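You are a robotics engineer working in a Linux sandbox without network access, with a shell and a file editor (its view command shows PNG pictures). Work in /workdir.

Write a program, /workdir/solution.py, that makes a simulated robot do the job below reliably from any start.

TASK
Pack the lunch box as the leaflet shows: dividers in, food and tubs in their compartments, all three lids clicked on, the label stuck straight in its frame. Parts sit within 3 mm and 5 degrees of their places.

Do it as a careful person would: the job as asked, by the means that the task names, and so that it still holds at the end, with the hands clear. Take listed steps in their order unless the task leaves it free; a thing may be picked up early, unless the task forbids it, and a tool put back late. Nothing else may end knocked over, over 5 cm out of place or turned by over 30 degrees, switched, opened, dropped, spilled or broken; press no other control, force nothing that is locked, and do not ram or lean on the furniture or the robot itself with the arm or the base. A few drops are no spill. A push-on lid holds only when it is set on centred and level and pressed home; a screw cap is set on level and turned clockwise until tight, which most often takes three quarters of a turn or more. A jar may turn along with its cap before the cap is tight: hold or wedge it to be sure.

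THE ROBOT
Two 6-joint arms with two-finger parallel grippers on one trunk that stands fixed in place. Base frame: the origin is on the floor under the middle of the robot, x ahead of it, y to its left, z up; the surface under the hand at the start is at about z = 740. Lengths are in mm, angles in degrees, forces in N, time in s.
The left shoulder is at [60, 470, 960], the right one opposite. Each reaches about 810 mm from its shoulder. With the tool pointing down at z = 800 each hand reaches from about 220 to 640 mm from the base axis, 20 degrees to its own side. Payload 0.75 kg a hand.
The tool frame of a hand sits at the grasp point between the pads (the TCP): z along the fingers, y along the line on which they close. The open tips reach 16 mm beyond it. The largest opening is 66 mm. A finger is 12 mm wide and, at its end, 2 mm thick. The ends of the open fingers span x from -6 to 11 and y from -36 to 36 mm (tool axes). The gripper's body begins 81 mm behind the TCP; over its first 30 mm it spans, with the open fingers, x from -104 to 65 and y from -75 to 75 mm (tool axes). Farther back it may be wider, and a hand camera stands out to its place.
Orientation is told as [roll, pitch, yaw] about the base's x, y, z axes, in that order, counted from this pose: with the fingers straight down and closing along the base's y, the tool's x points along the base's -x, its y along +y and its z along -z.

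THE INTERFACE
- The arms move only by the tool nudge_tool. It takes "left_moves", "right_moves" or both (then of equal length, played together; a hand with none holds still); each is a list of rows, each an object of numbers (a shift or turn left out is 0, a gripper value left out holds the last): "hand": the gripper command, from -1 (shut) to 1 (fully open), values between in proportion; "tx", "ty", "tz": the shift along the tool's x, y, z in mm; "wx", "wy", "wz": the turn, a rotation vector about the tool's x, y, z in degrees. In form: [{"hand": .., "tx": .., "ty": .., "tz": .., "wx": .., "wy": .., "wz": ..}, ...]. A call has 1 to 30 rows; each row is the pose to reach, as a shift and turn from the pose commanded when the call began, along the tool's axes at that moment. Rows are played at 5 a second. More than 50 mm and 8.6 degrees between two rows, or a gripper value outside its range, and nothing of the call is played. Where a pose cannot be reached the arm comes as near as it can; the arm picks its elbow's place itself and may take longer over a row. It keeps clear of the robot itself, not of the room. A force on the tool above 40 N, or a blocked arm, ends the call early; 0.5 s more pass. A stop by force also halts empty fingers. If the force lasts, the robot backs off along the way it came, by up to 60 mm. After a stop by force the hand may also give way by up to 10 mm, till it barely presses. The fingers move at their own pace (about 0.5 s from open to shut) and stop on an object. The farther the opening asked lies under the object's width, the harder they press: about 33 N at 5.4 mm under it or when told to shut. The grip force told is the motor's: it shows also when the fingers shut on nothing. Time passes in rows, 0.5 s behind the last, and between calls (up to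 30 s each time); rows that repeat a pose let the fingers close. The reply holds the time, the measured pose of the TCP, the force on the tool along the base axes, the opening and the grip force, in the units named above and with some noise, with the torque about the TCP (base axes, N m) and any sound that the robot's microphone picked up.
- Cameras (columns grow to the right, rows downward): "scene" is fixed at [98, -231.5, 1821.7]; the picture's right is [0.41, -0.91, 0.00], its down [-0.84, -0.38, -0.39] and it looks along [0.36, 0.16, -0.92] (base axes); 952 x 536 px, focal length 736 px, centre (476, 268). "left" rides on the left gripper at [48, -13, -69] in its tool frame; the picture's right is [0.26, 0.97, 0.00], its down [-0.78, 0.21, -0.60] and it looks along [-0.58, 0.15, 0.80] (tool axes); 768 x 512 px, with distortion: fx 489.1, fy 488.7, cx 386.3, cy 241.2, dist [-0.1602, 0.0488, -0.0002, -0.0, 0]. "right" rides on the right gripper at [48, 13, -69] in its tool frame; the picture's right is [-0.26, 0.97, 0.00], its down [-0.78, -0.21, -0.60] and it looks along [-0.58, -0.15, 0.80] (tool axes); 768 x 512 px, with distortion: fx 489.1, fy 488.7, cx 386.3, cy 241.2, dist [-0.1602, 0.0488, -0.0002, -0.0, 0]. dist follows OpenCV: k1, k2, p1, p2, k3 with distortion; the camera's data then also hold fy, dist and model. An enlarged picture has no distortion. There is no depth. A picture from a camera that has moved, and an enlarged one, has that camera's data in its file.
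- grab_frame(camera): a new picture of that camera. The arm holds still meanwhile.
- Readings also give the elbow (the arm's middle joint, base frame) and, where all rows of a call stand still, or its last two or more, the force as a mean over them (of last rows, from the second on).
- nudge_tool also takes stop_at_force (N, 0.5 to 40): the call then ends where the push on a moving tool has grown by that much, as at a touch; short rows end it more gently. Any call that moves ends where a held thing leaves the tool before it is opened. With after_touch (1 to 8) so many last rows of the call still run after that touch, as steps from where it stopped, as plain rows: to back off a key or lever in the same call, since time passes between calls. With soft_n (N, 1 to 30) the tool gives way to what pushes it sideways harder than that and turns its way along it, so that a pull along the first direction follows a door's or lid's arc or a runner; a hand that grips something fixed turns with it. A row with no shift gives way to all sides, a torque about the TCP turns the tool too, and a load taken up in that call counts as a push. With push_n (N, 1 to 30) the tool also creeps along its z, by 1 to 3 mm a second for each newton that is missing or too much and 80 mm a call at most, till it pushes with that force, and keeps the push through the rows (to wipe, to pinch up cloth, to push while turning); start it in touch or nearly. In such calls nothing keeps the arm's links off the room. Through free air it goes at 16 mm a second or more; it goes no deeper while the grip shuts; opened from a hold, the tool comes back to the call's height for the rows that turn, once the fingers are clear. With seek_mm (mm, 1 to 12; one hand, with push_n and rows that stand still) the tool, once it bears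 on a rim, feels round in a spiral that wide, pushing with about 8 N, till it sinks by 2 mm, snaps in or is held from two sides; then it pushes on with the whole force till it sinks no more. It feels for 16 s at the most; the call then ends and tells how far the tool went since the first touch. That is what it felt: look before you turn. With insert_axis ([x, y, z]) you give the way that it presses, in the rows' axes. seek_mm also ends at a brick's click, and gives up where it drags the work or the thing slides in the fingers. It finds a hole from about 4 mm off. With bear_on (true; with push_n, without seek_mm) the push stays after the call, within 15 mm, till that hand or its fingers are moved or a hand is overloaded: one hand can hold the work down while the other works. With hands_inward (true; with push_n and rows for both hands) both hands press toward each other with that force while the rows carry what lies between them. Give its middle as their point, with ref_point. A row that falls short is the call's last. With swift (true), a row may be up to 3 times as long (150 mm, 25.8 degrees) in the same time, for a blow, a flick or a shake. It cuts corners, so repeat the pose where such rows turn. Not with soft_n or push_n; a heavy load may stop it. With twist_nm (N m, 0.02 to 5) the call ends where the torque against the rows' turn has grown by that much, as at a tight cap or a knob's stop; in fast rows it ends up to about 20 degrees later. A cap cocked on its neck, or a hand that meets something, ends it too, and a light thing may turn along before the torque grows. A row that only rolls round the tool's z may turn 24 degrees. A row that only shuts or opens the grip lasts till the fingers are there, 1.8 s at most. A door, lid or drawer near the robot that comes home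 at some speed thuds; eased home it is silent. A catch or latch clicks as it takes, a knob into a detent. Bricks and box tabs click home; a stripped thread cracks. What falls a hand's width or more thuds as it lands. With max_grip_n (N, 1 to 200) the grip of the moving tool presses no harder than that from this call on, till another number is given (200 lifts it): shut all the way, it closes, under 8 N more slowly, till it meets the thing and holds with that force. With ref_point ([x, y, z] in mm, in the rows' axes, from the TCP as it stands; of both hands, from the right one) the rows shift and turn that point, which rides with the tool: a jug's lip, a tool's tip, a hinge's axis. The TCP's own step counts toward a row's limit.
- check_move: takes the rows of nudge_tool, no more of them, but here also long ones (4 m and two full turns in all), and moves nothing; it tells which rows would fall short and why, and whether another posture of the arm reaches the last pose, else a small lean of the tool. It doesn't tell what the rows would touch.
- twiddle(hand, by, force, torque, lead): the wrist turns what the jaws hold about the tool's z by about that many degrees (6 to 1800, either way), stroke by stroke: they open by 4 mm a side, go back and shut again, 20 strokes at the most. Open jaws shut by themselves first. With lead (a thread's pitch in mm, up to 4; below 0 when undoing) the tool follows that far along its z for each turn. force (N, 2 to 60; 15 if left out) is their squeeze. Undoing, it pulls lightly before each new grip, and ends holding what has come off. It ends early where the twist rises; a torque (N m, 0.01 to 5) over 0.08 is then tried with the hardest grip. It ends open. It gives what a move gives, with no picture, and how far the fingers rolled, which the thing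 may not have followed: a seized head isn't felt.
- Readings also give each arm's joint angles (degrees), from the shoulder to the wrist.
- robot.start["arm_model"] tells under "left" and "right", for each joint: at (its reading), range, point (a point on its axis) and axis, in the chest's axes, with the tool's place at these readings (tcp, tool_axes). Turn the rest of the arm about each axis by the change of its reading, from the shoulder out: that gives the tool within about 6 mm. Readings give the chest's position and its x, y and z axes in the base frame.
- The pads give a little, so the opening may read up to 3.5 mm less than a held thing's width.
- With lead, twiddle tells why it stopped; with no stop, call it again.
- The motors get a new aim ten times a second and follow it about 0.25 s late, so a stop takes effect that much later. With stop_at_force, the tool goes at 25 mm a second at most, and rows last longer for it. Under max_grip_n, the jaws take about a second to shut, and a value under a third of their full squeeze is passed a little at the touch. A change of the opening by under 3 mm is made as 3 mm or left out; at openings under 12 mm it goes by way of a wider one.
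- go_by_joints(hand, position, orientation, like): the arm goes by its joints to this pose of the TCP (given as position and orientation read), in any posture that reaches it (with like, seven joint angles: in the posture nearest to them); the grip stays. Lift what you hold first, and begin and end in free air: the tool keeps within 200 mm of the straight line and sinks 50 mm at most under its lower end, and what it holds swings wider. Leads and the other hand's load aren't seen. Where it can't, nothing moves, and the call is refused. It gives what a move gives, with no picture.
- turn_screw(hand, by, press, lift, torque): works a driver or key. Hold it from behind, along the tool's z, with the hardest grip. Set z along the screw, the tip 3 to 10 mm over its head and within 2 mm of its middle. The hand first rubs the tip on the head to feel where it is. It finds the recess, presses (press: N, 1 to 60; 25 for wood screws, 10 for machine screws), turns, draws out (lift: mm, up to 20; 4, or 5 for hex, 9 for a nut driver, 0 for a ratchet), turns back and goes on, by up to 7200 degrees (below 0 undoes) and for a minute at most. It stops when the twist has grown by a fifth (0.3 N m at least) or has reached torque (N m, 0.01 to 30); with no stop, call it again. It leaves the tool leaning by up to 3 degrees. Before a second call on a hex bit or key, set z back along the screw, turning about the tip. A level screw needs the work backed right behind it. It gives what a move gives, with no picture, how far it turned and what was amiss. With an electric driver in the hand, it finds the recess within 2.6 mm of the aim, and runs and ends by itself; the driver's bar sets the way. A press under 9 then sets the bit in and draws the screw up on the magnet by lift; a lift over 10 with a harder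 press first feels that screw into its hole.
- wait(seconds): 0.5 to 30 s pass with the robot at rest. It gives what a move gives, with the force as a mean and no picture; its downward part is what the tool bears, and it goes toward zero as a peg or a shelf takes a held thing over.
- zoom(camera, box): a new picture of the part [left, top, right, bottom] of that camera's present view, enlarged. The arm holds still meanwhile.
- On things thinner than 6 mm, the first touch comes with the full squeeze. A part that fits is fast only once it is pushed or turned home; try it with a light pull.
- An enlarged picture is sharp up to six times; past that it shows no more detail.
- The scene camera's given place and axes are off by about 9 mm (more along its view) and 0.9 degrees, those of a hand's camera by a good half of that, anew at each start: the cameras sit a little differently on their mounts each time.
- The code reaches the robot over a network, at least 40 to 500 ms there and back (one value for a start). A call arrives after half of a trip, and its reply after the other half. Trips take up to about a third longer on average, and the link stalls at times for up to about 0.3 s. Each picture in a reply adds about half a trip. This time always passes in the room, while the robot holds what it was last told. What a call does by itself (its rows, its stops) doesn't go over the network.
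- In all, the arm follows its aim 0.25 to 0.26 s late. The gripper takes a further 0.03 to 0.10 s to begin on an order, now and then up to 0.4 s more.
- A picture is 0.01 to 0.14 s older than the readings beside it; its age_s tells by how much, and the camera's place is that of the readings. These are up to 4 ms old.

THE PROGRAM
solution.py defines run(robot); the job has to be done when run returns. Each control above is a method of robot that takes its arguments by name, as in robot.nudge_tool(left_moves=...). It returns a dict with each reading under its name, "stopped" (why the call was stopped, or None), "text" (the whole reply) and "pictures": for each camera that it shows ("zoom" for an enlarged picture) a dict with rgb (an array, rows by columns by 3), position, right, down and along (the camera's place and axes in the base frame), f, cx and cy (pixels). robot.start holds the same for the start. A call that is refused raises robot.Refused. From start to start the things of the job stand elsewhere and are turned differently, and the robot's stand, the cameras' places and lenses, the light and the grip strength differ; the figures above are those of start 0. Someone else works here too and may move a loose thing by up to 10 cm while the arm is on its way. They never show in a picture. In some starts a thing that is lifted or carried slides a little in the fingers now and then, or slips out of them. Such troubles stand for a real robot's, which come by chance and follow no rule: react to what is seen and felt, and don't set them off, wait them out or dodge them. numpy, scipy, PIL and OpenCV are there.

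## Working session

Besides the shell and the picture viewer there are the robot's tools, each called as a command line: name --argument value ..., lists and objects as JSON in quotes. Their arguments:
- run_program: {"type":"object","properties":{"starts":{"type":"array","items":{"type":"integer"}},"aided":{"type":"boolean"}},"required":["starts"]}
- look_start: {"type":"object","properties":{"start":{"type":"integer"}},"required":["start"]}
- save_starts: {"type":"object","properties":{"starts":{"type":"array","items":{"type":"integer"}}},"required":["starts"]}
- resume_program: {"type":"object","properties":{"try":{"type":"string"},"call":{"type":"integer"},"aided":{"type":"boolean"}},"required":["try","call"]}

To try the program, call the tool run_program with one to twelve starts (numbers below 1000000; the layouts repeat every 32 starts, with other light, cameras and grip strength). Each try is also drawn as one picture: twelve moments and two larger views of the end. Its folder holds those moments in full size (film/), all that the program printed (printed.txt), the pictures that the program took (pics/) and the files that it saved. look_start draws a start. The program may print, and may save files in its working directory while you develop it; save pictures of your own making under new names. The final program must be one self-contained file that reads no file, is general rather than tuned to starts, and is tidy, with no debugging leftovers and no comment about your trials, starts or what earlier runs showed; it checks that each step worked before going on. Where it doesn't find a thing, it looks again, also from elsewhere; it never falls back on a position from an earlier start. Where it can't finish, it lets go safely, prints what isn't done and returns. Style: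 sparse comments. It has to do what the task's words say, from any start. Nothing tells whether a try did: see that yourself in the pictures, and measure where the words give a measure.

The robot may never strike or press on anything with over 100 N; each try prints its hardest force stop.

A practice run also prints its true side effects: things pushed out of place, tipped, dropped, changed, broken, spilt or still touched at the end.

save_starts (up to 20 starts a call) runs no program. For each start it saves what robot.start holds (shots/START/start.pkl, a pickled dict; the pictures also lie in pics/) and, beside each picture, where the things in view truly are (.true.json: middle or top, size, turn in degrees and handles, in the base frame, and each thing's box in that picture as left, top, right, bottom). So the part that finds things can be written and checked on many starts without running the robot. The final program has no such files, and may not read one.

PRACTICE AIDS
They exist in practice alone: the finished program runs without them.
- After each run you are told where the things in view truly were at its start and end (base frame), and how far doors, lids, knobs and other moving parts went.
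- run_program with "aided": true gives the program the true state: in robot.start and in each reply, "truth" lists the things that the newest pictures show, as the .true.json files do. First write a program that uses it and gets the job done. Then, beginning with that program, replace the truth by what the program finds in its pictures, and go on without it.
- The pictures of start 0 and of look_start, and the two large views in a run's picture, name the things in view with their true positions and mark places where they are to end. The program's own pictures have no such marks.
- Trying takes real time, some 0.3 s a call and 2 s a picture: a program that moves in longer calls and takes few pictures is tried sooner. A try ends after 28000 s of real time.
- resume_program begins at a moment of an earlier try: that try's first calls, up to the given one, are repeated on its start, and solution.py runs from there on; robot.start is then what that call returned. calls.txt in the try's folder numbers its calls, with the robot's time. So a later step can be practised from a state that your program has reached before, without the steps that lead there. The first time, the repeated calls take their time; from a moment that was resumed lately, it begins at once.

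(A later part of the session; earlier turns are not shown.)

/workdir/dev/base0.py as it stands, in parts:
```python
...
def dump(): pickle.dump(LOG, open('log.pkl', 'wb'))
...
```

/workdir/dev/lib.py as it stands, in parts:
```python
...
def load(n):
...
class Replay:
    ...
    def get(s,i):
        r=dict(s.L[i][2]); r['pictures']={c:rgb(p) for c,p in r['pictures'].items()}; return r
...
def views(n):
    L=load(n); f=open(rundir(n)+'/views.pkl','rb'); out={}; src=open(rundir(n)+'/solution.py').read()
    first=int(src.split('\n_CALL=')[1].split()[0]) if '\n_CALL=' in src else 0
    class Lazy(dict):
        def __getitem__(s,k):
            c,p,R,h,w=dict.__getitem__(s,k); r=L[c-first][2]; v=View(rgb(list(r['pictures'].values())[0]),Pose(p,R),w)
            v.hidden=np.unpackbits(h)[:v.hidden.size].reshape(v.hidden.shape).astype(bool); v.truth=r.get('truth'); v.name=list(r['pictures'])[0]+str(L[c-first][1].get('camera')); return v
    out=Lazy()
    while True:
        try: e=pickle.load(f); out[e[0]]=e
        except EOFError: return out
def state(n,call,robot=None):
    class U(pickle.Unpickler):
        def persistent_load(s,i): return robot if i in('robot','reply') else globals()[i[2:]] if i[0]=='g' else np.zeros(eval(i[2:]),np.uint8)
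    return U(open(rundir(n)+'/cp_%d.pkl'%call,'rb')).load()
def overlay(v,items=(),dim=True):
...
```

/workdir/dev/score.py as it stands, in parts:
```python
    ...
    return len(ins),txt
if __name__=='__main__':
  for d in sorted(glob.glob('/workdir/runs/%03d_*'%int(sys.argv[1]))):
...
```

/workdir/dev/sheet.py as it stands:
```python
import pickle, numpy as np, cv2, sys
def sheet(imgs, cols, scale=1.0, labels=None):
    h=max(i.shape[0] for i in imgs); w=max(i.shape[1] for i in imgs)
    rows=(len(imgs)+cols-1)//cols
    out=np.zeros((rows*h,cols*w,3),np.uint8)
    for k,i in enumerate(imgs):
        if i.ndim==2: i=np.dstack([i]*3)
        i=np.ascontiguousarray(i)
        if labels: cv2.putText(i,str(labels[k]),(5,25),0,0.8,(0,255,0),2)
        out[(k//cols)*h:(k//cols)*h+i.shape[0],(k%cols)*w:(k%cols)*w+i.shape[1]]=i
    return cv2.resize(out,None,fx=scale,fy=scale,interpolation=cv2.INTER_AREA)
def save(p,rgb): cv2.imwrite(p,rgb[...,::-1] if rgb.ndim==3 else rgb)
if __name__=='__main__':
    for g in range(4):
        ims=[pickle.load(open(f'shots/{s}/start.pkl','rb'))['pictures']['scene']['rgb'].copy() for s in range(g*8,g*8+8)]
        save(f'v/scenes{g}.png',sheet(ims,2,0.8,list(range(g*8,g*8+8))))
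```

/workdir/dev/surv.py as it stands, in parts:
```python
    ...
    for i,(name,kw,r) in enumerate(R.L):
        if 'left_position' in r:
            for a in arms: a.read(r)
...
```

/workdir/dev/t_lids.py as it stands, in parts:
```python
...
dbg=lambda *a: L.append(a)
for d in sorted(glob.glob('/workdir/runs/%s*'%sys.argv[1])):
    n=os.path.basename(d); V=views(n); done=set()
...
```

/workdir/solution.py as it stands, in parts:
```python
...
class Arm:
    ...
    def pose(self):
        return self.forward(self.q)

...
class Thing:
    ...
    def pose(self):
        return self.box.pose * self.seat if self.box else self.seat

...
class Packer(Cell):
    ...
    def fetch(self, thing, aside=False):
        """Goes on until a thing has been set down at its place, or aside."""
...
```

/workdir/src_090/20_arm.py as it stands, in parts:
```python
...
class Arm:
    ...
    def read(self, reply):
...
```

View /workdir/v/b.png

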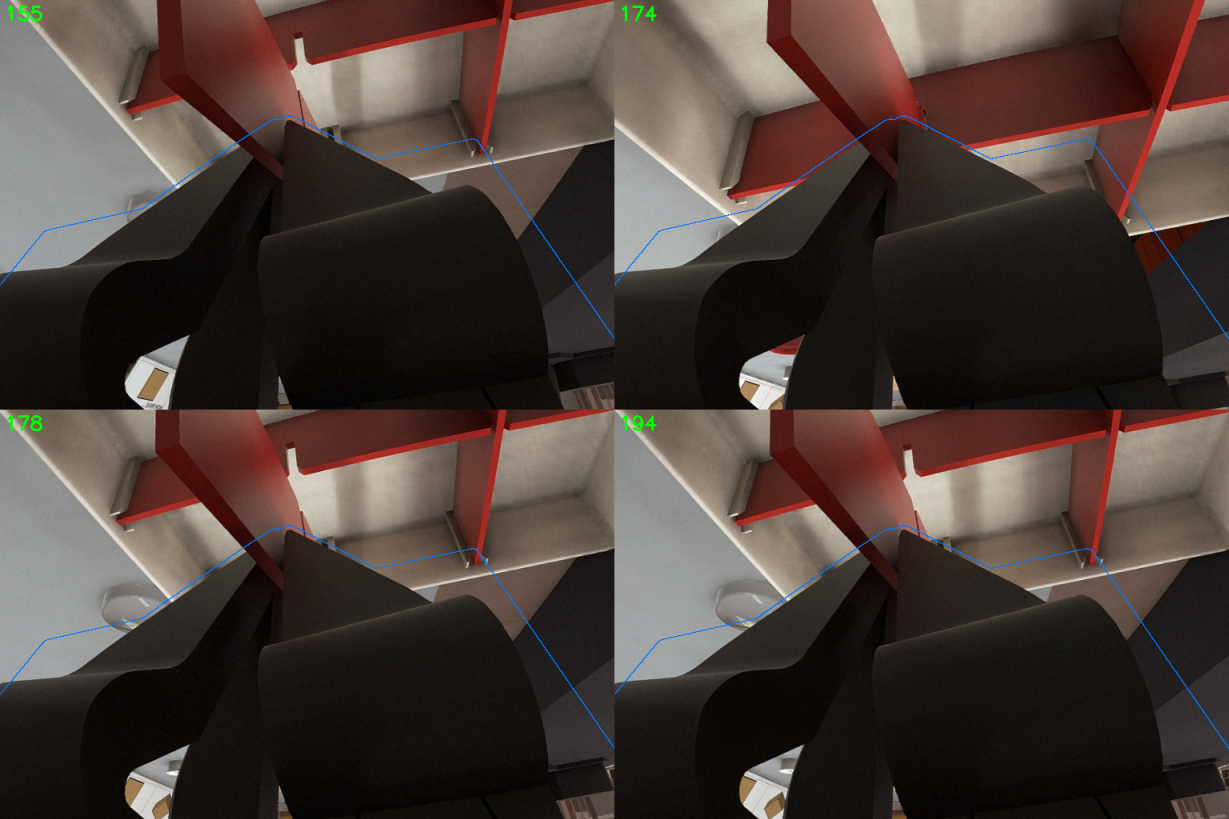

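View /workdir/v/a.png

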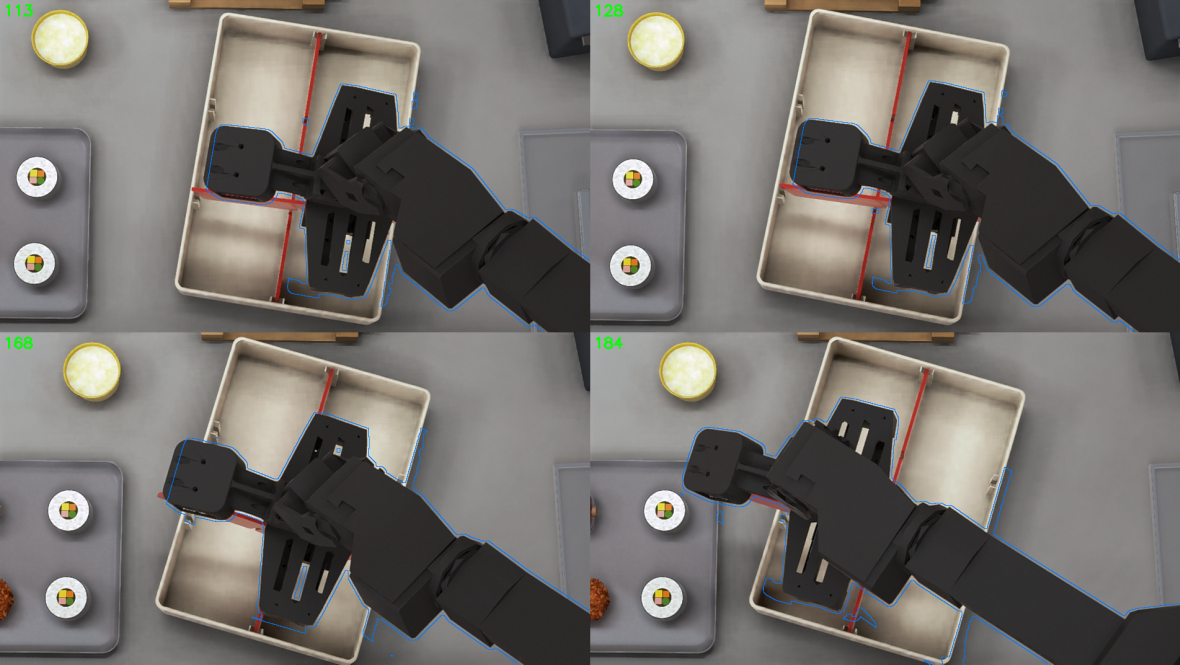

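```bash
cd /workdir && cat dev/x_common.py dev/x_all.py dev/build.sh; ls dev; ls runs | tail -50 | tr '\n' ' '; sed -n 1,295p src/10_core.py | grep -n "def fit_edges" -A45
```

```text
def boot(robot):
    c = restored()
    if c:
        for a in c.arms:
            a.read(robot.start)
            if not hasattr(a, 'calibrated'): a.calibrated = a.offset
        for t in c.things + [c.box]:
            t.tries = 0
            for k, v in vars(Thing(LUNCH_BOX)).items():
                if not hasattr(t, k): setattr(t, k, v)
    else:
        c = Job(robot, leaflet()); c.calibrate(); dbg('box', c.box.pose.p, c.box.pose.yaw, truth_of('cream lunch'), [a.white for a in c.arms], c.scene_white)
        c.survey()
        for t in c.things:
            dbg('SURVEY', t.kind.name, t.pose.p, '%.0f' % t.pose.yaw, [x for x in sorted(robot.start.get('truth') or [], key=lambda x: norm(x['centre'][:2] - t.pose.p[:2]))[:1] for x in [(x['name'], t.pose.p[:2] - x['centre'][:2])]])
    return c


def run(robot):
    c = boot(robot)
    try:
        contents = [t for t in c.things if t.kind not in (TUB_LID, BIG_LID, LABEL)]
        if c.box.kind is LUNCH_BOX:
            c.pack(contents)
            for tub in c.of_kind(RADISH, SAUCE): c.cap(tub, contents)
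            c.make_room(contents); c.close()
        c.stick()
        print('DONE')
    except (Failed, robot.Refused) as reason:
        print('FAILED', reason); _tb.print_exc(file=_sys.stdout); c.let_go()
#!/bin/bash
# build.sh final | build.sh [-r RUN CALL] [extra dev files]
cd /workdir
if [ "$1" = final ]; then cat src/*.py | grep -v -E '^\s*(dbg|checkpoint)\(' > solution.py
else
  cat src/*.py > solution.py
  if [ "$1" = -r ]; then
    python3 -c "
import glob,base64,zlib
f=glob.glob('runs/$2*/cp_$3.pkl')[0]
print('\n_CALL=$3\n_STATE=%r'%base64.b64encode(zlib.compress(open(f,'rb').read())).decode())" >> solution.py || exit 1
    shift 3
  fi
  cat "$@" dev/wrap.py >> solution.py
fi
python3 -m py_compile solution.py
balks.py
band.npy
base0.py
bias.py
build.sh
cal0.pkl
cal0.py
cal007.pkl
cal1.py
cal2.py
calls.py
e077.txt
ed.py
ev.py
ev.sh
fing.py
food.pkl
kin0.py
lab421.py
labfit.py
lagfit.py
leaf.py
lib.py
lint.py
log.sh
m.py
mkdata.py
moved.py
panel.py
panel2.py
panel3.py
perch.py
probe.py
scene007.pkl
score.py
score2.py
see.py
servo_log.py
sheet.py
shift.py
stiff.py
stiff2.py
sum.sh
surv.py
t_23.py
t_band.py
t_bias.py
t_box.py
t_cal.py
t_cal2.py
t_cal3.py
t_cal4.py
t_choose.py
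t_cmd.py
t_creep.py
t_crop.py
t_drift.py
t_ends.py
t_fit.py
t_guide.py
t_hand.py
t_hand2.py
t_joint.py
t_lab.py
t_lab2.py
t_label.py
t_last.py
t_lid.py
t_lid2.py
t_lid3.py
t_lid4.py
t_lids.py
t_look.py
t_mask.py
t_piv.py
t_plan.py
t_prof.py
t_rel.py
t_relay.py
t_rib.py
t_room.py
t_route.py
t_scene.py
t_scene2.py
t_search.py
t_shape.py
t_slips.py
t_slips2.py
t_slot.py
t_spot.py
t_stats.py
t_trim.py
t_tub.py
t_tum.py
t_tum2.py
t_tum3.py
vis0.py
wrap.py
x_all.py
x_big.py
x_big2.py
x_close.py
x_common.py
x_d.py
x_div.py
x_drop.py
x_first.py
x_hook.py
x_lab.py
x_lab2.py
x_lab3.py
x_lab_common.py
x_lid.py
x_lid2.py
x_look.py
x_over.py
x_pack.py
x_perch.py
x_probe.py
x_rel.py
x_servo.py
x_survey.py
x_tubs.py
x_tum.py
x_zoom.py
077_start401 077_start402 077_start403 077_start404 077_start405 077_start406 077_start407 077_start408 077_start409 077_start410 077_start411 078_start403 079_start412 079_start413 079_start414 079_start415 079_start416 079_start417 079_start418 079_start419 079_start420 079_start421 079_start422 079_start423 080_start325 080_start357 080_start415 080_start417 080_start421 081_start421 082_start421 083_start421 084_start421 085_start421 086_start421 087_start421 088_start421 089_start421 090_start328 090_start329 090_start330 090_start331 090_start332 090_start333 090_start334 090_start335 090_start336 090_start337 090_start338 090_start339 274:def fit_edges(parts, sigma, reaches, x=None, slack=0.6):
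275-    """Fits parameters so that outlines meet the edges in pictures.
276-
277-    Each part is (view, image, least step, outline as a function of the parameters). Returns the parameters,
278-    their information, how many points lie on an edge and how many are in sight.
279-    """
280-    x = np.zeros(len(sigma)) if x is None else x
281-    info, hits, in_sight = np.zeros((len(x), len(x))), 0, 0
282-    for reach in reaches:
283-        marks = [view.edges(image, outline(x), reach, least) for view, image, least, outline in parts]
284-        scale = max(slack, reach / 5)
285-
286-        def residual(y):
287-            return np.concatenate([((part[0].project(part[3](y)[0][ok]) - uv[ok]) * normal[ok]).sum(1)
288-                                   for part, (ok, uv, normal, _) in zip(parts, marks)]) / scale
289-
290-        in_sight = sum(int(mark[3].sum()) for mark in marks)
291-        if sum(mark[0].sum() for mark in marks) < 4:
292-            return x, 0 * info, 0, in_sight
293-        x, info = solve(residual, x, sigma, scale=1.0, rounds=2)
294-        hits = int((np.abs(residual(x)) < 2).sum())
295-    return x, info, hits, in_sight
```

```bash
cd /workdir && cat dev/t_piv.py; cat dev/wrap.py; grep -n "def edges" -A32 src/10_core.py; python3 - <<'E'
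exec(open('/workdir/dev/lib.py').read())
V=views('090_start328'); v=V[114]
for t in v.truth:
    if 'divider' in t['name']: print(t)
E
```

```text
from lib import *
import re
def dbg(*a): pass
E=[]
for run in sys.argv[1:]:
  for d in sorted(glob.glob('/workdir/runs/%03d_*'%int(run))):
    n=os.path.basename(d); V=views(n); held=None
    for l in open(d+'/dev.txt'):
        m=re.search(r'\] (long|short) divider (\w+) boxed cost (\S+) lean (\d+)',l)
        if m: cur=m; held=None
        m=re.search(r'sight box \[(.*?)\] (\S+) score.*\[\(\[(.*?)\], (\S+),',l)
        if m: bp=np.array(m[1].split(),float); bt=np.array(m[3].split(','),float); dy=wrap(float(m[2])-float(m[4]),180)
        m=re.match(r'\[(\d+)\]\s+trim \[(.*)\] (\d+)',l)
        if m: trim=np.array(m[2].split(),float)
        m=re.match(r'\[(\d+)\]\s+pivoted (\S+) fit (\S+)',l)
        if not m: continue
        c=int(m[1]); st=state(n,before(n,c)); arm=st.right if cur[2]=='right' else st.left
        v=V[c]; s=V[max(k for k in V.keys() if k<c)]; kind=LONG if cur[1]=='long' else SHORT
        tool=(v.pose*arm.mount.inv()).nudged(trim); v.pose=tool*arm.mount
        ts=[t for w in (v,s) for t in w.truth if 'divider' in t['name'] and t['centre'][2]>800]
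        if not ts: print(n,c,'no truth'); continue
        t=ts[0]; tag='again'; T=np.array(t['centre'])+(bp-bt)*[1,1,0]
        if held is None:
            P=standing(*T[:2],T[2]-20,t['yaw']); tag='FIRST'
            best=min(((norm((tool*h.inv()*Pose(R=rz(a))).to(P)*[1,1,1,2,2,2]),k,h.inv()*Pose(R=rz(a))) for k,(_,_,h) in enumerate(grasps(kind)) for a in (0,180)),key=lambda e:e[:2])
            held=best[2]
        def tb(a): return Pose(PAD,ry(a))*Pose(-PAD)*held
        fits=[fit_pose(kind,tool*tb(a),[v],[1.5,0.5,1.5,0.3,8,0.15],3.0,tool*Pose(PAD)) for a in (0,-7,7,-14,14,-20,20)]
        pose,f,vis=max(fits,key=lambda e:e[1]*e[2]-0.0003*abs(held.to(tool.inv()*e[0])[4]))
        a=held.to(tool.inv()*pose)[4]; P=tool*tb(a*(abs(a)>2.5))
        xs=np.arange(-15,16,3.)
        fits=[fit_pose(kind,P*Pose([x,0,0]),[s],[2,1.5,0.01,0.01,0.01,0.7],2.5) for x in xs]
        sc=np.array([f[1]*f[2] for f in fits]); X=np.array([(P.inv()*f[0]).p[0] for f in fits]); ff=np.array([f[1] for f in fits])
        k=(ff-0.002*np.abs(X)).argmax(); tx=P.inv()(T)[0]
        E.append((tx,X[k]))
        if abs(X[k]-tx)>1.8 or abs(tx)>3: print(n[1:],c,cur[1],tag,'piv %.1f true x %.1f est %.1f vis %.2f'%(a,tx,X[k],fits[k][2]),np.round(ff,2))
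E=np.array(E); print(len(E),'nominal',np.percentile(np.abs(E[:,0]),[50,80,90,97]),'est',np.percentile(np.abs(E[:,0]-E[:,1]),[50,80,90,97,100]))


import pickle as _pickle, sys as _sys, traceback as _tb, time as _time, io as _io, base64 as _b64, zlib as _zlib
np.set_printoptions(precision=2, suppress=True, linewidth=220)
_R = [None]
def dbg(*a):
    print('[%d]' % getattr(_R[0], 'n', 0), *a)
def truth_of(word, near=None):
    ts = [t for t in (getattr(_R[0], 'truth', None) or []) if word in t['name']]
    if near is not None: ts = sorted(ts, key=lambda t: norm(np.array(t['centre'][:2]) - near[:2]))[:1]
    return [(t['centre'], t['yaw'], t['tilt']) for t in ts]
class _P(_pickle.Pickler):
    def persistent_id(s, o):
        if o is _R[0]: return 'robot'
        if isinstance(o, (type, Kind)):
            for k, v in list(globals().items()):
                if v is o and not k.startswith('_'): return 'g:' + k
        if isinstance(o, np.ndarray) and o.size > 20000: return 'z:' + repr(o.shape)
        if isinstance(o, dict) and 'pictures' in o: return 'reply'
class _U(_pickle.Unpickler):
    def persistent_load(s, i):
        return _R[0] if i == 'robot' else _R[0].start if i == 'reply' else globals()[i[2:]] if i[0] == 'g' else np.zeros(eval(i[2:]), np.uint8)
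def checkpoint(state):
    with open('cp_%d.pkl' % _R[0].n, 'wb') as f: _P(f).dump(state)
    print('== checkpoint', _R[0].n, 't', getattr(_R[0], 't', 0))
def restored():
    s = globals().get('_STATE')
    if s: _R[0].n = _CALL
    return s and _U(_io.BytesIO(_zlib.decompress(_b64.b64decode(s)))).load()
class _Log:
    def __init__(s, robot):
        s._r = robot; s.start = robot.start; s.Refused = robot.Refused; s.n = 0; s.truth = robot.start.get('truth'); s.t = 0
        s._f = open('log.pkl', 'wb'); s._put('start', {}, robot.start)
    def _put(s, name, kw, r):
        r = dict(r); r['pictures'] = {c: {k: v for k, v in p.items() if k != 'rgb'} for c, p in r.get('pictures', {}).items()}
        _pickle.dump((name, kw, r), s._f); s._f.flush()
    def __getattr__(s, name):
        def call(**kw):
            try: r = getattr(s._r, name)(**kw)
            except s.Refused as e: print('   <refused>', name, e, kw if name[0] == 'g' else ''); raise
            s._put(name, kw, r); s.n += 1; s.t = r.get('time_s', s.t)
            if r.get('pictures') and 'truth' in r: s.truth = r['truth']
            if r.get('stopped') or r.get('heard') or 'out of reach' in r['text']:
                print('   <call %d t=%s>' % (s.n, r.get('time_s')), r.get('stopped'), [l for l in r['text'].split('\n') if 'heard' in l or 'out of reach' in l])
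            return r
        return call
_glance, _scene = Cell.glance, Cell.scene
def _keep(v):
    with open('views.pkl', 'ab') as f: _pickle.dump((_R[0].n, v.pose.p, v.pose.R, np.packbits(v.hidden), v.white), f)
    return v
Cell.glance = lambda s, *a: _keep(_glance(s, *a))
Cell.scene = lambda s, *a: _keep(_scene(s, *a))
_run = run
def run(robot):
    out = _sys.stdout; _sys.stdout = open('dev.txt', 'w', buffering=1); t0 = _time.time()
    try:
        _R[0] = _Log(robot); _run(_R[0])
    except Exception:
        _tb.print_exc(file=_sys.stdout); print(_tb.format_exc()[-300:], file=out)
    finally:
        print('real %.0f s, cpu %.0f s, sim %s' % (_time.time() - t0, _time.process_time(), _R[0].t)); _sys.stdout = out
def true_seat(thing):
    b = truth_of('cream lunch'); word = {'rice roll': 'roll', 'tub lid': 'round tub', 'closed tub': ' tub lid'}.get(thing.kind.name, thing.kind.name); t = truth_of(word, thing.pose.p)
    if not b or not t: return ''
    box = standing(*b[0][0][:2], TABLE, b[0][1] + round(wrap(thing.box.pose.yaw - b[0][1]) / 180) * 180)
    box = standing(*box.p, box.yaw + 0.5 * np.clip(wrap(thing.box.pose.yaw - box.yaw), -0.5, 0.5))
    return 'true', (box.inv()(t[0][0]) - thing.place.p - UP * thing.kind.height / 2).round(1), round(wrap(t[0][1] - box.yaw - thing.place.yaw, 180)), t[0][2]
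Solid.bevel = 0.0
Arm.force = property(lambda s: np.array(s.reply[s.side + "_ft_force"], float))
Mishap.report = lambda s: dbg("   mishap", s)
220:    def edges(self, image, outline, reach, least, pose=None):
221-        """Where the image falls, going outward, within reach pixels of each point of an outline."""
222-        points, outward, along = outline
223-        uv = self.project(points, pose)
224-        tangent = unit(self.project(points + 0.3 * along, pose) - uv)
225-        normal = tangent[:, ::-1] * [1, -1]
226-        normal *= np.where(((self.project(points + 0.3 * outward, pose) - uv) * normal).sum(1) < 0, -1, 1)[:, None]
227-        offsets = np.arange(-reach - 3, reach + 3.01, 0.5)
228-        line = uv[:, None] + offsets[None, :, None] * normal[:, None]
229-        profile = self.sample(image, line)
230-        unseen = np.isnan(profile) | (self.sample(self.hidden.view(np.uint8), line, 1) > 0)
231-        fall = -2 * gaussian_filter1d(np.nan_to_num(profile), 1.5, axis=1, order=1)
232-        unseen = maximum_filter1d(unseen, 11, axis=1)
233-        fall[unseen] = 0
234-        peak = (fall > np.roll(fall, 1, 1)) & (fall >= np.roll(fall, -1, 1)) & (np.abs(offsets) <= reach)
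235-        best = np.clip((fall * peak * (1 - 0.5 * (offsets / (reach + 1)) ** 2)).argmax(1), 1, len(offsets) - 2)
236-        k = np.arange(len(best))
237-        a, b, c = fall[k, best - 1], fall[k, best], fall[k, best + 1]
238-        found = peak[k, best] & (b > least) & (a > 0) & (c > 0)
239-        offset = offsets[best] + np.clip(0.25 * (a - c) / np.minimum(a - 2 * b + c, -1e-9), -0.5, 0.5)
240-        return found, uv + offset[:, None] * normal, normal, ~unseen[:, len(offsets) // 2]
241-
242-
243-def segment(start, end, outward, step):
244-    start, end = np.array(start, float), np.array(end, float)
245-    n = max(2, int(norm(end - start) / step) + 1)
246-    return np.stack([np.linspace(start, end, n), np.tile(outward, (n, 1)), np.tile(unit(end - start), (n, 1))])
247-
248-
249-def joined(parts):
250-    return np.concatenate(list(parts), 1)
251-
252-
{'name': 'long divider', 'centre': [363.0, -172.0, 764.0], 'size': [239.0, 3.0, 40.0], 'yaw': -8.0, 'tilt': 0, 'foot_top_z': [744.0, 784.0]}
{'name': 'short divider', 'centre': [529.0, -125.0, 766.0], 'size': [170.0, 3.0, 40.0], 'yaw': -90.0, 'tilt': 0, 'foot_top_z': [746.0, 786.0]}
{'name': 'short divider', 'centre': [321.0, -169.0, 833.0], 'size': [170.0, 3.0, 40.0], 'yaw': -98.0, 'tilt': 15, 'foot_top_z': [792.0, 874.0]}
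```

```bash
cd /workdir && cat > dev/piv_data.py <<'E'
import sys, glob, os, pickle, re, io, contextlib, traceback
from multiprocessing import Pool
def one(d):
    n=os.path.basename(d); G={}
    sys.argv=['x']; exec(open('/workdir/dev/lib.py').read(),G)
    Replay,Done=G['Replay'],G['Done']
    src=open(d+'/solution.py').read()
    if '_CALL=' in src: return []
    S={'__name__':'s'}; os.chdir('/tmp'); exec(src,S)
    S['dbg']=lambda *a: None; S['checkpoint']=lambda s: None; S['_keep']=lambda v: v
    out=[]; txt=open(d+'/dev.txt').read()
    cps=[int(m[1]) for m in re.finditer(r'== checkpoint (\d+) t \S+\n(?:\[\d+\]       .*\n)*\[\d+\] (long|short) divider',txt)]
    R=Replay(n); S['_R'][0]=R
    old=S['Packer'].pivoted
    def piv(s,arm,kind,held,view):
        r=old(s,arm,kind,held,view)
        tr=[t for t in (R.L[R.n][2].get('truth') or []) if 'divider' in t['name']]
        out.append(dict(run=n,call=R.n,kind=kind.name,tool=(arm.pose.p,arm.pose.R),held=(held.p,held.R),got=(r.p,r.R),cam=(view.pose.p,view.pose.R),truth=tr,side=arm.side))
        return r
    S['Packer'].pivoted=piv
    for c in cps:
        R.n=c
        try:
            st=S['_U'](open(d+'/cp_%d.pkl'%c,'rb')).load()
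            k=max(i for i in range(c+1) if 'left_position' in R.L[i][2])
            for a in st.arms: a.reply=R.L[k][2]
            th=[t for t in st.things if 'divider' in t.kind.name and not t.box][0]
            st.fetch(th)
        except Done as e: pass
        except Exception as e: print(n,c,repr(e)[:100])
    return out
if __name__=='__main__':
    ds=[d for r in sys.argv[1:] for d in sorted(glob.glob('/workdir/runs/%s*'%r))]
    with Pool(4) as p: A=[e for o in p.map(one,ds,1) for e in o]
    print(len(A)); pickle.dump(A,open('/workdir/dev/piv.pkl','wb'))
E
nproc; grep -c pivoted runs/0[5-9]*/dev.txt | awk -F'[/_:]' '{a[$2]+=$NF} END {for (k in a) printf "%s:%d ", k, a[k]}' | tr ' ' '\n' | sort | tr '\n' ' '; echo; grep -E "pivoted -?([5-9]|[0-9]{2})\." runs/0[3-9]*/dev.txt | cut -c1-140
```

```text
2
050:31 051:36 052:0 053:0 054:15 055:34 058:0 059:0 060:35 066:0 067:0 068:0 069:2 070:0 071:0 072:57 073:38 074:0 075:36 076:38 080:16 084:0 085:0 086:0 087:0 088:0 089:0 090:45 
runs/041_start11/dev.txt:[94]    pivoted 21.0 fit 0.92 vis 0.25 [([410.0, -185.0, 825.0], 14.0, 1)]
runs/041_start11/dev.txt:[106]    pivoted -14.1 fit 0.67 vis 0.07 [([411.0, -182.0, 819.0], 14.0, 7)]
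runs/041_start11/dev.txt:[132]    pivoted -7.0 fit 0.95 vis 0.31 [([433.0, -256.0, 824.0], 13.0, 1)]
runs/041_start11/dev.txt:[142]    pivoted 14.6 fit 0.98 vis 0.28 [([431.0, -257.0, 820.0], 13.0, 16)]
runs/041_start21/dev.txt:[112]    pivoted 16.2 fit 0.95 vis 0.24 [([331.0, -247.0, 817.0], -84.0, 17)]
runs/041_start26/dev.txt:[137]    pivoted 6.9 fit 0.94 vis 0.32 [([397.0, -274.0, 812.0], -16.0, 5)]
runs/041_start26/dev.txt:[149]    pivoted -14.0 fit 0.99 vis 0.28 [([396.0, -278.0, 812.0], -18.0, 16)]
runs/041_start26/dev.txt:[163]    pivoted -6.8 fit 1.00 vis 0.28 [([392.0, -274.0, 816.0], -18.0, 6)]
runs/042_start16/dev.txt:[117]    pivoted 5.2 fit 1.00 vis 0.33 [([315.0, -163.0, 825.0], -95.0, 5)]
runs/042_start17/dev.txt:[160]    pivoted -11.4 fit 0.22 vis 0.31 [([381.0, -84.0, 821.0], -1.0, 1)]
runs/042_start17/dev.txt:[173]    pivoted -11.1 fit 0.22 vis 0.31 [([374.0, -77.0, 806.0], -1.0, 4)]
runs/042_start17/dev.txt:[183]    pivoted -11.6 fit 0.22 vis 0.31 [([363.0, -77.0, 804.0], 0.0, 4)]
runs/042_start17/dev.txt:[196]    pivoted -7.8 fit 0.22 vis 0.30 [([355.0, -70.0, 807.0], 2.0, 4)]
runs/042_start17/dev.txt:[205]    pivoted -11.0 fit 0.21 vis 0.32 [([346.0, -73.0, 800.0], 4.0, 6)]
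runs/042_start26/dev.txt:[126]    pivoted 5.6 fit 0.98 vis 0.32 [([399.0, -270.0, 825.0], -17.0, 1)]
runs/042_start28/dev.txt:[88]    pivoted -11.9 fit 0.94 vis 0.19 [([439.0, -176.0, 817.0], -94.0, 10)]
runs/043_start12/dev.txt:[102]    pivoted -8.2 fit 0.93 vis 0.14 [([343.0, -174.0, 826.0], -179.0, 1)]
runs/043_start12/dev.txt:[125]    pivoted -5.7 fit 0.99 vis 0.22 [([348.0, -254.0, 826.0], -178.0, 1)]
runs/043_start12/dev.txt:[134]    pivoted 16.3 fit 0.99 vis 0.24 [([344.0, -252.0, 824.0], -179.0, 18)]
runs/045_start13/dev.txt:[143]    pivoted 6.6 fit 1.00 vis 0.16 [([289.0, -160.0, 820.0], 169.0, 6)]
runs/045_start18/dev.txt:[108]    pivoted 6.5 fit 0.72 vis 0.09 [([457.0, -149.0, 825.0], -179.0, 1)]
runs/045_start21/dev.txt:[113]    pivoted 10.2 fit 0.99 vis 0.26 [([276.0, -271.0, 814.0], -75.0, 10)]
runs/045_start21/dev.txt:[142]    pivoted 10.7 fit 0.99 vis 0.29 [([357.0, -238.0, 817.0], -75.0, 10)]
runs/046_start12/dev.txt:[151]    pivoted -6.1 fit 1.00 vis 0.24 [([350.0, -250.0, 838.0], -179.0, 5)]
runs/046_start13/dev.txt:[99]    pivoted 6.3 fit 0.87 vis 0.31 [([290.0, -133.0, 842.0], -104.0, 7)]
runs/046_start13/dev.txt:[173]    pivoted 8.8 fit 0.90 vis 0.14 [([288.0, -158.0, 838.0], 170.0, 10)]
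runs/046_start13/dev.txt:[179]    pivoted 9.0 fit 0.90 vis 0.15 [([288.0, -155.0, 839.0], 170.0, 10)]
runs/046_start21/dev.txt:[135]    pivoted 9.9 fit 0.95 vis 0.22 [([324.0, -245.0, 832.0], -86.0, 11)]
runs/046_start21/dev.txt:[187]    pivoted -5.4 fit 0.98 vis 0.27 [([401.0, -230.0, 831.0], -86.0, 5)]
runs/046_start21/dev.txt:[200]    pivoted -16.4 fit 0.86 vis 0.25 [([405.0, -232.0, 835.0], -86.0, 16)]
runs/046_start22/dev.txt:[177]    pivoted -11.8 fit 0.98 vis 0.15 [([375.0, -128.0, 834.0], 178.0, 15)]
runs/046_start22/dev.txt:[191]    pivoted -14.2 fit 0.98 vis 0.14 [([368.0, -127.0, 839.0], 178.0, 15)]
runs/046_start22/dev.txt:[203]    pivoted -13.5 fit 0.91 vis 0.14 [([367.0, -123.0, 841.0], 179.0, 15)]
runs/046_start24/dev.txt:[124]    pivoted -5.4 fit 0.94 vis 0.21 [([366.0, -72.0, 838.0], 179.0, 5)]
runs/046_start24/dev.txt:[163]    pivoted -15.5 fit 0.99 vis 0.20 [([357.0, -64.0, 839.0], -178.0, 16)]
runs/047_start21/dev.txt:[133]    pivoted -5.5 fit 0.89 vis 0.20 [([306.0, -243.0, 847.0], -91.0, 5)] [ 0.4   0.79  0.88  0.07 -0.   -1.39]
runs/047_start24/dev.txt:[100]    pivoted 7.7 fit 0.96 vis 0.32 [([367.0, -105.0, 842.0], -91.0, 7)] [-1.15  0.91 -0.03 -0.26  0.   -1.32]
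runs/048_start21/dev.txt:[184]    pivoted -6.7 fit 0.82 vis 0.10 [([316.0, -223.0, 846.0], -85.0, 5)] [-0.07  1.13  1.49 -0.09  0.   -0.01]
runs/049_start21/dev.txt:[131]    pivoted 8.6 fit 0.65 vis 0.10 [([328.0, -238.0, 844.0], -86.0, 4)] [ 0.07  0.87  1.09 -0.09 -0.    0.02]
runs/050_start0/dev.txt:[92]    pivoted -10.0 fit 0.77 vis 0.11 [([432.0, -153.0, 793.0], -95.0, 5)] [-0.09  0.63  1.55 -0.02  0.   -0.03]
runs/050_start0/dev.txt:[96]    pivoted -14.8 fit 1.00 vis 0.11 [([427.0, -153.0, 854.0], -94.0, 10)] [-0.1   0.72  1.42 -0.04  0.   -0.04]
runs/050_start0/dev.txt:[112]    pivoted 10.2 fit 0.88 vis 0.11 [([430.0, -148.0, 787.0], -94.0, 12)] [-0.1   0.75  2.02 -0.04  0.   -0.01]
runs/050_start0/dev.txt:[116]    pivoted 8.8 fit 1.00 vis 0.11 [([428.0, -153.0, 833.0], -95.0, 13)] [-0.11  0.75  2.06 -0.04  0.   -0.02]
runs/050_start0/dev.txt:[146]    pivoted 14.2 fit 0.70 vis 0.12 [([434.0, -131.0, 787.0], -94.0, 11)] [-0.12  0.79  2.58 -0.05  0.    0.02]
runs/050_start0/dev.txt:[150]    pivoted 13.3 fit 0.85 vis 0.11 [([433.0, -132.0, 833.0], -95.0, 16)] [-0.1   0.69  2.66 -0.02  0.   -0.01]
runs/050_start11/dev.txt:[88]    pivoted -6.9 fit 1.00 vis 0.07 [([420.0, -222.0, 765.0], 104.0, 0)] [-0.3   2.3  -2.02 -0.1   0.    0.02]
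runs/050_start11/dev.txt:[92]    pivoted -7.5 fit 1.00 vis 0.07 [([422.0, -225.0, 851.0], -77.0, 5)] [-0.29  2.19 -1.96 -0.11  0.    0.05]
runs/050_start11/dev.txt:[112]    pivoted -5.2 fit 0.95 vis 0.08 [([421.0, -228.0, 765.0], 105.0, 0)] [-0.28  2.4  -1.96 -0.1   0.    0.03]
runs/050_start11/dev.txt:[178]    pivoted -5.6 fit 0.95 vis 0.08 [([425.0, -233.0, 765.0], 106.0, 0)] [-0.31  2.28 -1.84 -0.12  0.    0.07]
runs/055_start67/dev.txt:[115]    pivoted -13.9 fit 1.00 vis 0.08 [([390.0, -97.0, 836.0], -9.0, 12)] [-0.    0.47 -1.02 -0.05 -0.    0.03]
runs/072_start102/dev.txt:[174]    pivoted -5.6 fit 0.95 vis 0.10 [([334.0, -241.0, 833.0], -178.0, 5)] [-0.02 -1.12 -1.8   0.1   0.   -0.05
runs/072_start102/dev.txt:[207]    pivoted 7.6 fit 0.95 vis 0.10 [([327.0, -239.0, 839.0], -178.0, 11)] [ 0.   -1.05 -1.92  0.09 -0.   -0.  
runs/072_start102/dev.txt:[223]    pivoted 6.1 fit 0.95 vis 0.10 [([335.0, -239.0, 796.0], -178.0, 8)] [-0.   -1.05 -2.07  0.07 -0.    0.02]
runs/072_start102/dev.txt:[227]    pivoted 10.2 fit 1.00 vis 0.09 [([330.0, -240.0, 840.0], -177.0, 10)] [-0.01 -0.98 -2.28  0.05 -0.    0.0
runs/072_start102/dev.txt:[261]    pivoted 9.8 fit 1.00 vis 0.09 [([330.0, -237.0, 794.0], -175.0, 10)] [-0.02 -1.04 -2.64  0.04 -0.    0.04
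runs/072_start102/dev.txt:[265]    pivoted 12.3 fit 1.00 vis 0.09 [([325.0, -240.0, 841.0], -176.0, 15)] [ 0.03 -0.94 -2.76  0.02 -0.    0.0
runs/072_start102/dev.txt:[285]    pivoted -5.1 fit 0.89 vis 0.10 [([334.0, -231.0, 796.0], -174.0, 6)] [-0.   -0.95 -2.46  0.04  0.    0.06
runs/072_start258/dev.txt:[118]    pivoted 17.3 fit 0.71 vis 0.10 [([341.0, -133.0, 829.0], -176.0, 20)] [-0.04 -0.86 -2.37  0.04 -0.    0.0
runs/072_start258/dev.txt:[155]    pivoted -15.5 fit 1.00 vis 0.09 [([357.0, -127.0, 786.0], -175.0, 16)] [ 0.01 -0.87 -1.96  0.07  0.    0.
runs/072_start258/dev.txt:[159]    pivoted -21.6 fit 0.76 vis 0.10 [([359.0, -132.0, 845.0], -175.0, 23)] [ 0.   -0.9  -1.88  0.07  0.   -0.
runs/073_start150/dev.txt:[122]    pivoted 9.5 drop -1.7 fit 0.86 vis 0.08 [([381.0, -33.0, 797.0], 179.0, 9)]
runs/073_start150/dev.txt:[126]    pivoted 10.0 drop -1.3 fit 0.53 vis 0.09 [([375.0, -33.0, 843.0], 178.0, 10)]
runs/090_start328/dev.txt:[114]    pivoted 15.3 drop 5.5 fit 0.48 vis 0.12 [([321.0, -169.0, 833.0], -98.0, 15)]
runs/090_start328/dev.txt:[125]    pivoted 15.7 drop 5.0 fit 0.52 vis 0.12 [([326.0, -159.0, 786.0], -100.0, 16)]
runs/090_start328/dev.txt:[129]    pivoted 17.6 drop 5.6 fit 0.45 vis 0.12 [([325.0, -162.0, 832.0], -99.0, 17)]
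runs/090_start328/dev.txt:[145]    pivoted 17.7 drop 5.8 fit 0.50 vis 0.13 [([330.0, -132.0, 833.0], -102.0, 17)]
runs/090_start328/dev.txt:[165]    pivoted -15.3 drop 3.8 fit 0.74 vis 0.10 [([329.0, -110.0, 791.0], -104.0, 17)]
runs/090_start328/dev.txt:[169]    pivoted -20.9 drop 4.0 fit 0.72 vis 0.10 [([328.0, -113.0, 848.0], -105.0, 22)]
runs/090_start328/dev.txt:[185]    pivoted -9.6 drop 3.2 fit 1.00 vis 0.11 [([331.0, -99.0, 843.0], -105.0, 9)]
runs/090_start334/dev.txt:[155]    pivoted 22.5 drop 10.3 fit 0.28 vis 0.16 [([350.0, -165.0, 826.0], -82.0, 23)]
runs/090_start334/dev.txt:[178]    pivoted 17.4 drop 9.9 fit 0.48 vis 0.15 [([351.0, -143.0, 827.0], -79.0, 18)]
runs/090_start334/dev.txt:[194]    pivoted 17.6 drop 9.8 fit 0.52 vis 0.15 [([352.0, -142.0, 828.0], -79.0, 18)]
```

```bash
cd /workdir && time python3 dev/piv_data.py 090 080 076 075 073 072 2>&1 | tail -30
```

```text
076_start171 55 TypeError("'function' object is not iterable")
076_start171 90 TypeError("'function' object is not iterable")
076_start171 128 TypeError("'function' object is not iterable")
075_start163 64 TypeError("'function' object is not iterable")
075_start163 99 TypeError("'function' object is not iterable")
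075_start163 131 TypeError("'function' object is not iterable")
075_start165 63 TypeError("'function' object is not iterable")
075_start165 98 TypeError("'function' object is not iterable")
075_start165 129 TypeError("'function' object is not iterable")
075_start167 62 TypeError("'function' object is not iterable")
075_start167 97 TypeError("'function' object is not iterable")
075_start167 137 TypeError("'function' object is not iterable")
073_start155 61 TypeError("'function' object is not iterable")
073_start155 103 TypeError("'function' object is not iterable")
073_start155 146 TypeError("'function' object is not iterable")
073_start157 63 TypeError("'function' object is not iterable")
073_start157 96 TypeError("'function' object is not iterable")
073_start157 127 TypeError("'function' object is not iterable")
072_start134 63 TypeError("'function' object is not iterable")
072_start134 108 TypeError("'function' object is not iterable")
072_start134 151 TypeError("'function' object is not iterable")
072_start212 65 TypeError("'function' object is not iterable")
072_start212 110 TypeError("'function' object is not iterable")
072_start212 154 TypeError("'function' object is not iterable")
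072_start258 64 TypeError("'function' object is not iterable")
072_start258 104 TypeError("'function' object is not iterable")
072_start284 61 TypeError("'function' object is not iterable")
072_start284 104 TypeError("'function' object is not iterable")
072_start284 146 TypeError("'function' object is not iterable")
0
real	1m35.063s
user	2m55.696s
sys	0m2.410s
```

```bash
cd /workdir && sed -i 's/except Done as e: pass/except Done as e: print(n,c,e)/; s/print(n,c,repr(e)\[:100\])/print(n,c,traceback.format_exc()[-600:])/' dev/piv_data.py && python3 dev/piv_data.py 090_start328 076_start171 2>&1 | tail -30; sed -n 64,100p runs/090_start328/dev.txt | cut -c1-150 | grep -n -A3 checkpoint | head -20
```

```text
076_start171 90 Traceback (most recent call last):
  File "/workdir/dev/piv_data.py", line 28, in one
    st.fetch(th)
    ~~~~~~~~^^^^
  File "<string>", line 2217, in fetch
  File "<string>", line 1729, in update
  File "<string>", line 1718, in find_lost
  File "<string>", line 1712, in find
  File "<string>", line 1712, in <genexpr>
  File "<string>", line 1674, in seek
  File "<string>", line 1608, in sight
  File "<string>", line 942, in traced
  File "<string>", line 904, in traced
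  File "<string>", line 2679, in truth_of
TypeError: 'function' object is not iterable

076_start171 128 Traceback (most recent call last):
  File "/workdir/dev/piv_data.py", line 28, in one
    st.fetch(th)
    ~~~~~~~~^^^^
  File "<string>", line 2217, in fetch
  File "<string>", line 1727, in update
  File "<string>", line 1615, in resight
  File "<string>", line 1608, in sight
  File "<string>", line 942, in traced
  File "<string>", line 904, in traced
  File "<string>", line 2679, in truth_of
TypeError: 'function' object is not iterable

0
13:== checkpoint 98 t 230.1
14-[99]       traced short divider [ 562.62 -121.69  746.  ] -89.9 fit 1.00 vis 1.00 like 0.94 [([563.0, -125.0, 766.0], -90.0, 0)]
15-[99]       traced short divider [ 562.62 -121.69  746.  ] -89.9 fit 1.00 vis 1.00 like 0.94 [([563.0, -125.0, 766.0], -90.0, 0)]
16-[99]       traced short divider [ 527.76 -121.98  746.  ] -90.0 fit 1.00 vis 1.00 like 0.83 [([528.0, -125.0, 766.0], -90.0, 0)]
```

```bash
cd /workdir && python3 - <<'E'
s=open('dev/piv_data.py').read()
a=s.index("    cps=["); b=s.index("    R=Replay")
s=s[:a]+"    cps=sorted(int(f.split('_')[-1][:-4]) for f in glob.glob(d+'/cp_*.pkl'))[:7]\n"+s[b:]
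s=s.replace("S['_R'][0]=R","S['_R'][0]=R; R.truth=None; R.t=0")
s=s.replace("        R.n=c\n","        if c<R.n: continue\n        R.n=c\n")
s=s.replace("and not t.box][0]\n","and not t.box]\n            if not th: break\n            th=th[0]\n")
open('dev/piv_data.py','w').write(s)
E
time python3 dev/piv_data.py 090 080 076 075 073 072 2>&1 | tail -30 | cut -c1-150
```

```text
  File "/workdir/dev/piv_data.py", line 31, in one
    st.fetch(th)
    ~~~~~~~~^^^^
  File "<string>", line 2174, in fetch
  File "<string>", line 2122, in move
  File "<string>", line 2125, in follow
  File "<string>", line 2158, in deliver
s.Failed: the long divider doesn't go into its place

072_start102 155 Traceback (most recent call last):
  File "/workdir/dev/piv_data.py", line 31, in one
    st.fetch(th)
    ~~~~~~~~^^^^
  File "<string>", line 2174, in fetch
  File "<string>", line 2122, in move
  File "<string>", line 2125, in follow
  File "<string>", line 2158, in deliver
s.Failed: the short divider doesn't go into its place

072_start258 104 Traceback (most recent call last):
  File "/workdir/dev/piv_data.py", line 31, in one
    st.fetch(th)
    ~~~~~~~~^^^^
  File "<string>", line 2174, in fetch
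  File "<string>", line 2122, in move
  File "<string>", line 2125, in follow
  File "<string>", line 2158, in deliver
s.Failed: the short divider doesn't go into its place

230
real	8m55.207s
user	17m0.456s
sys	0m11.861s
```

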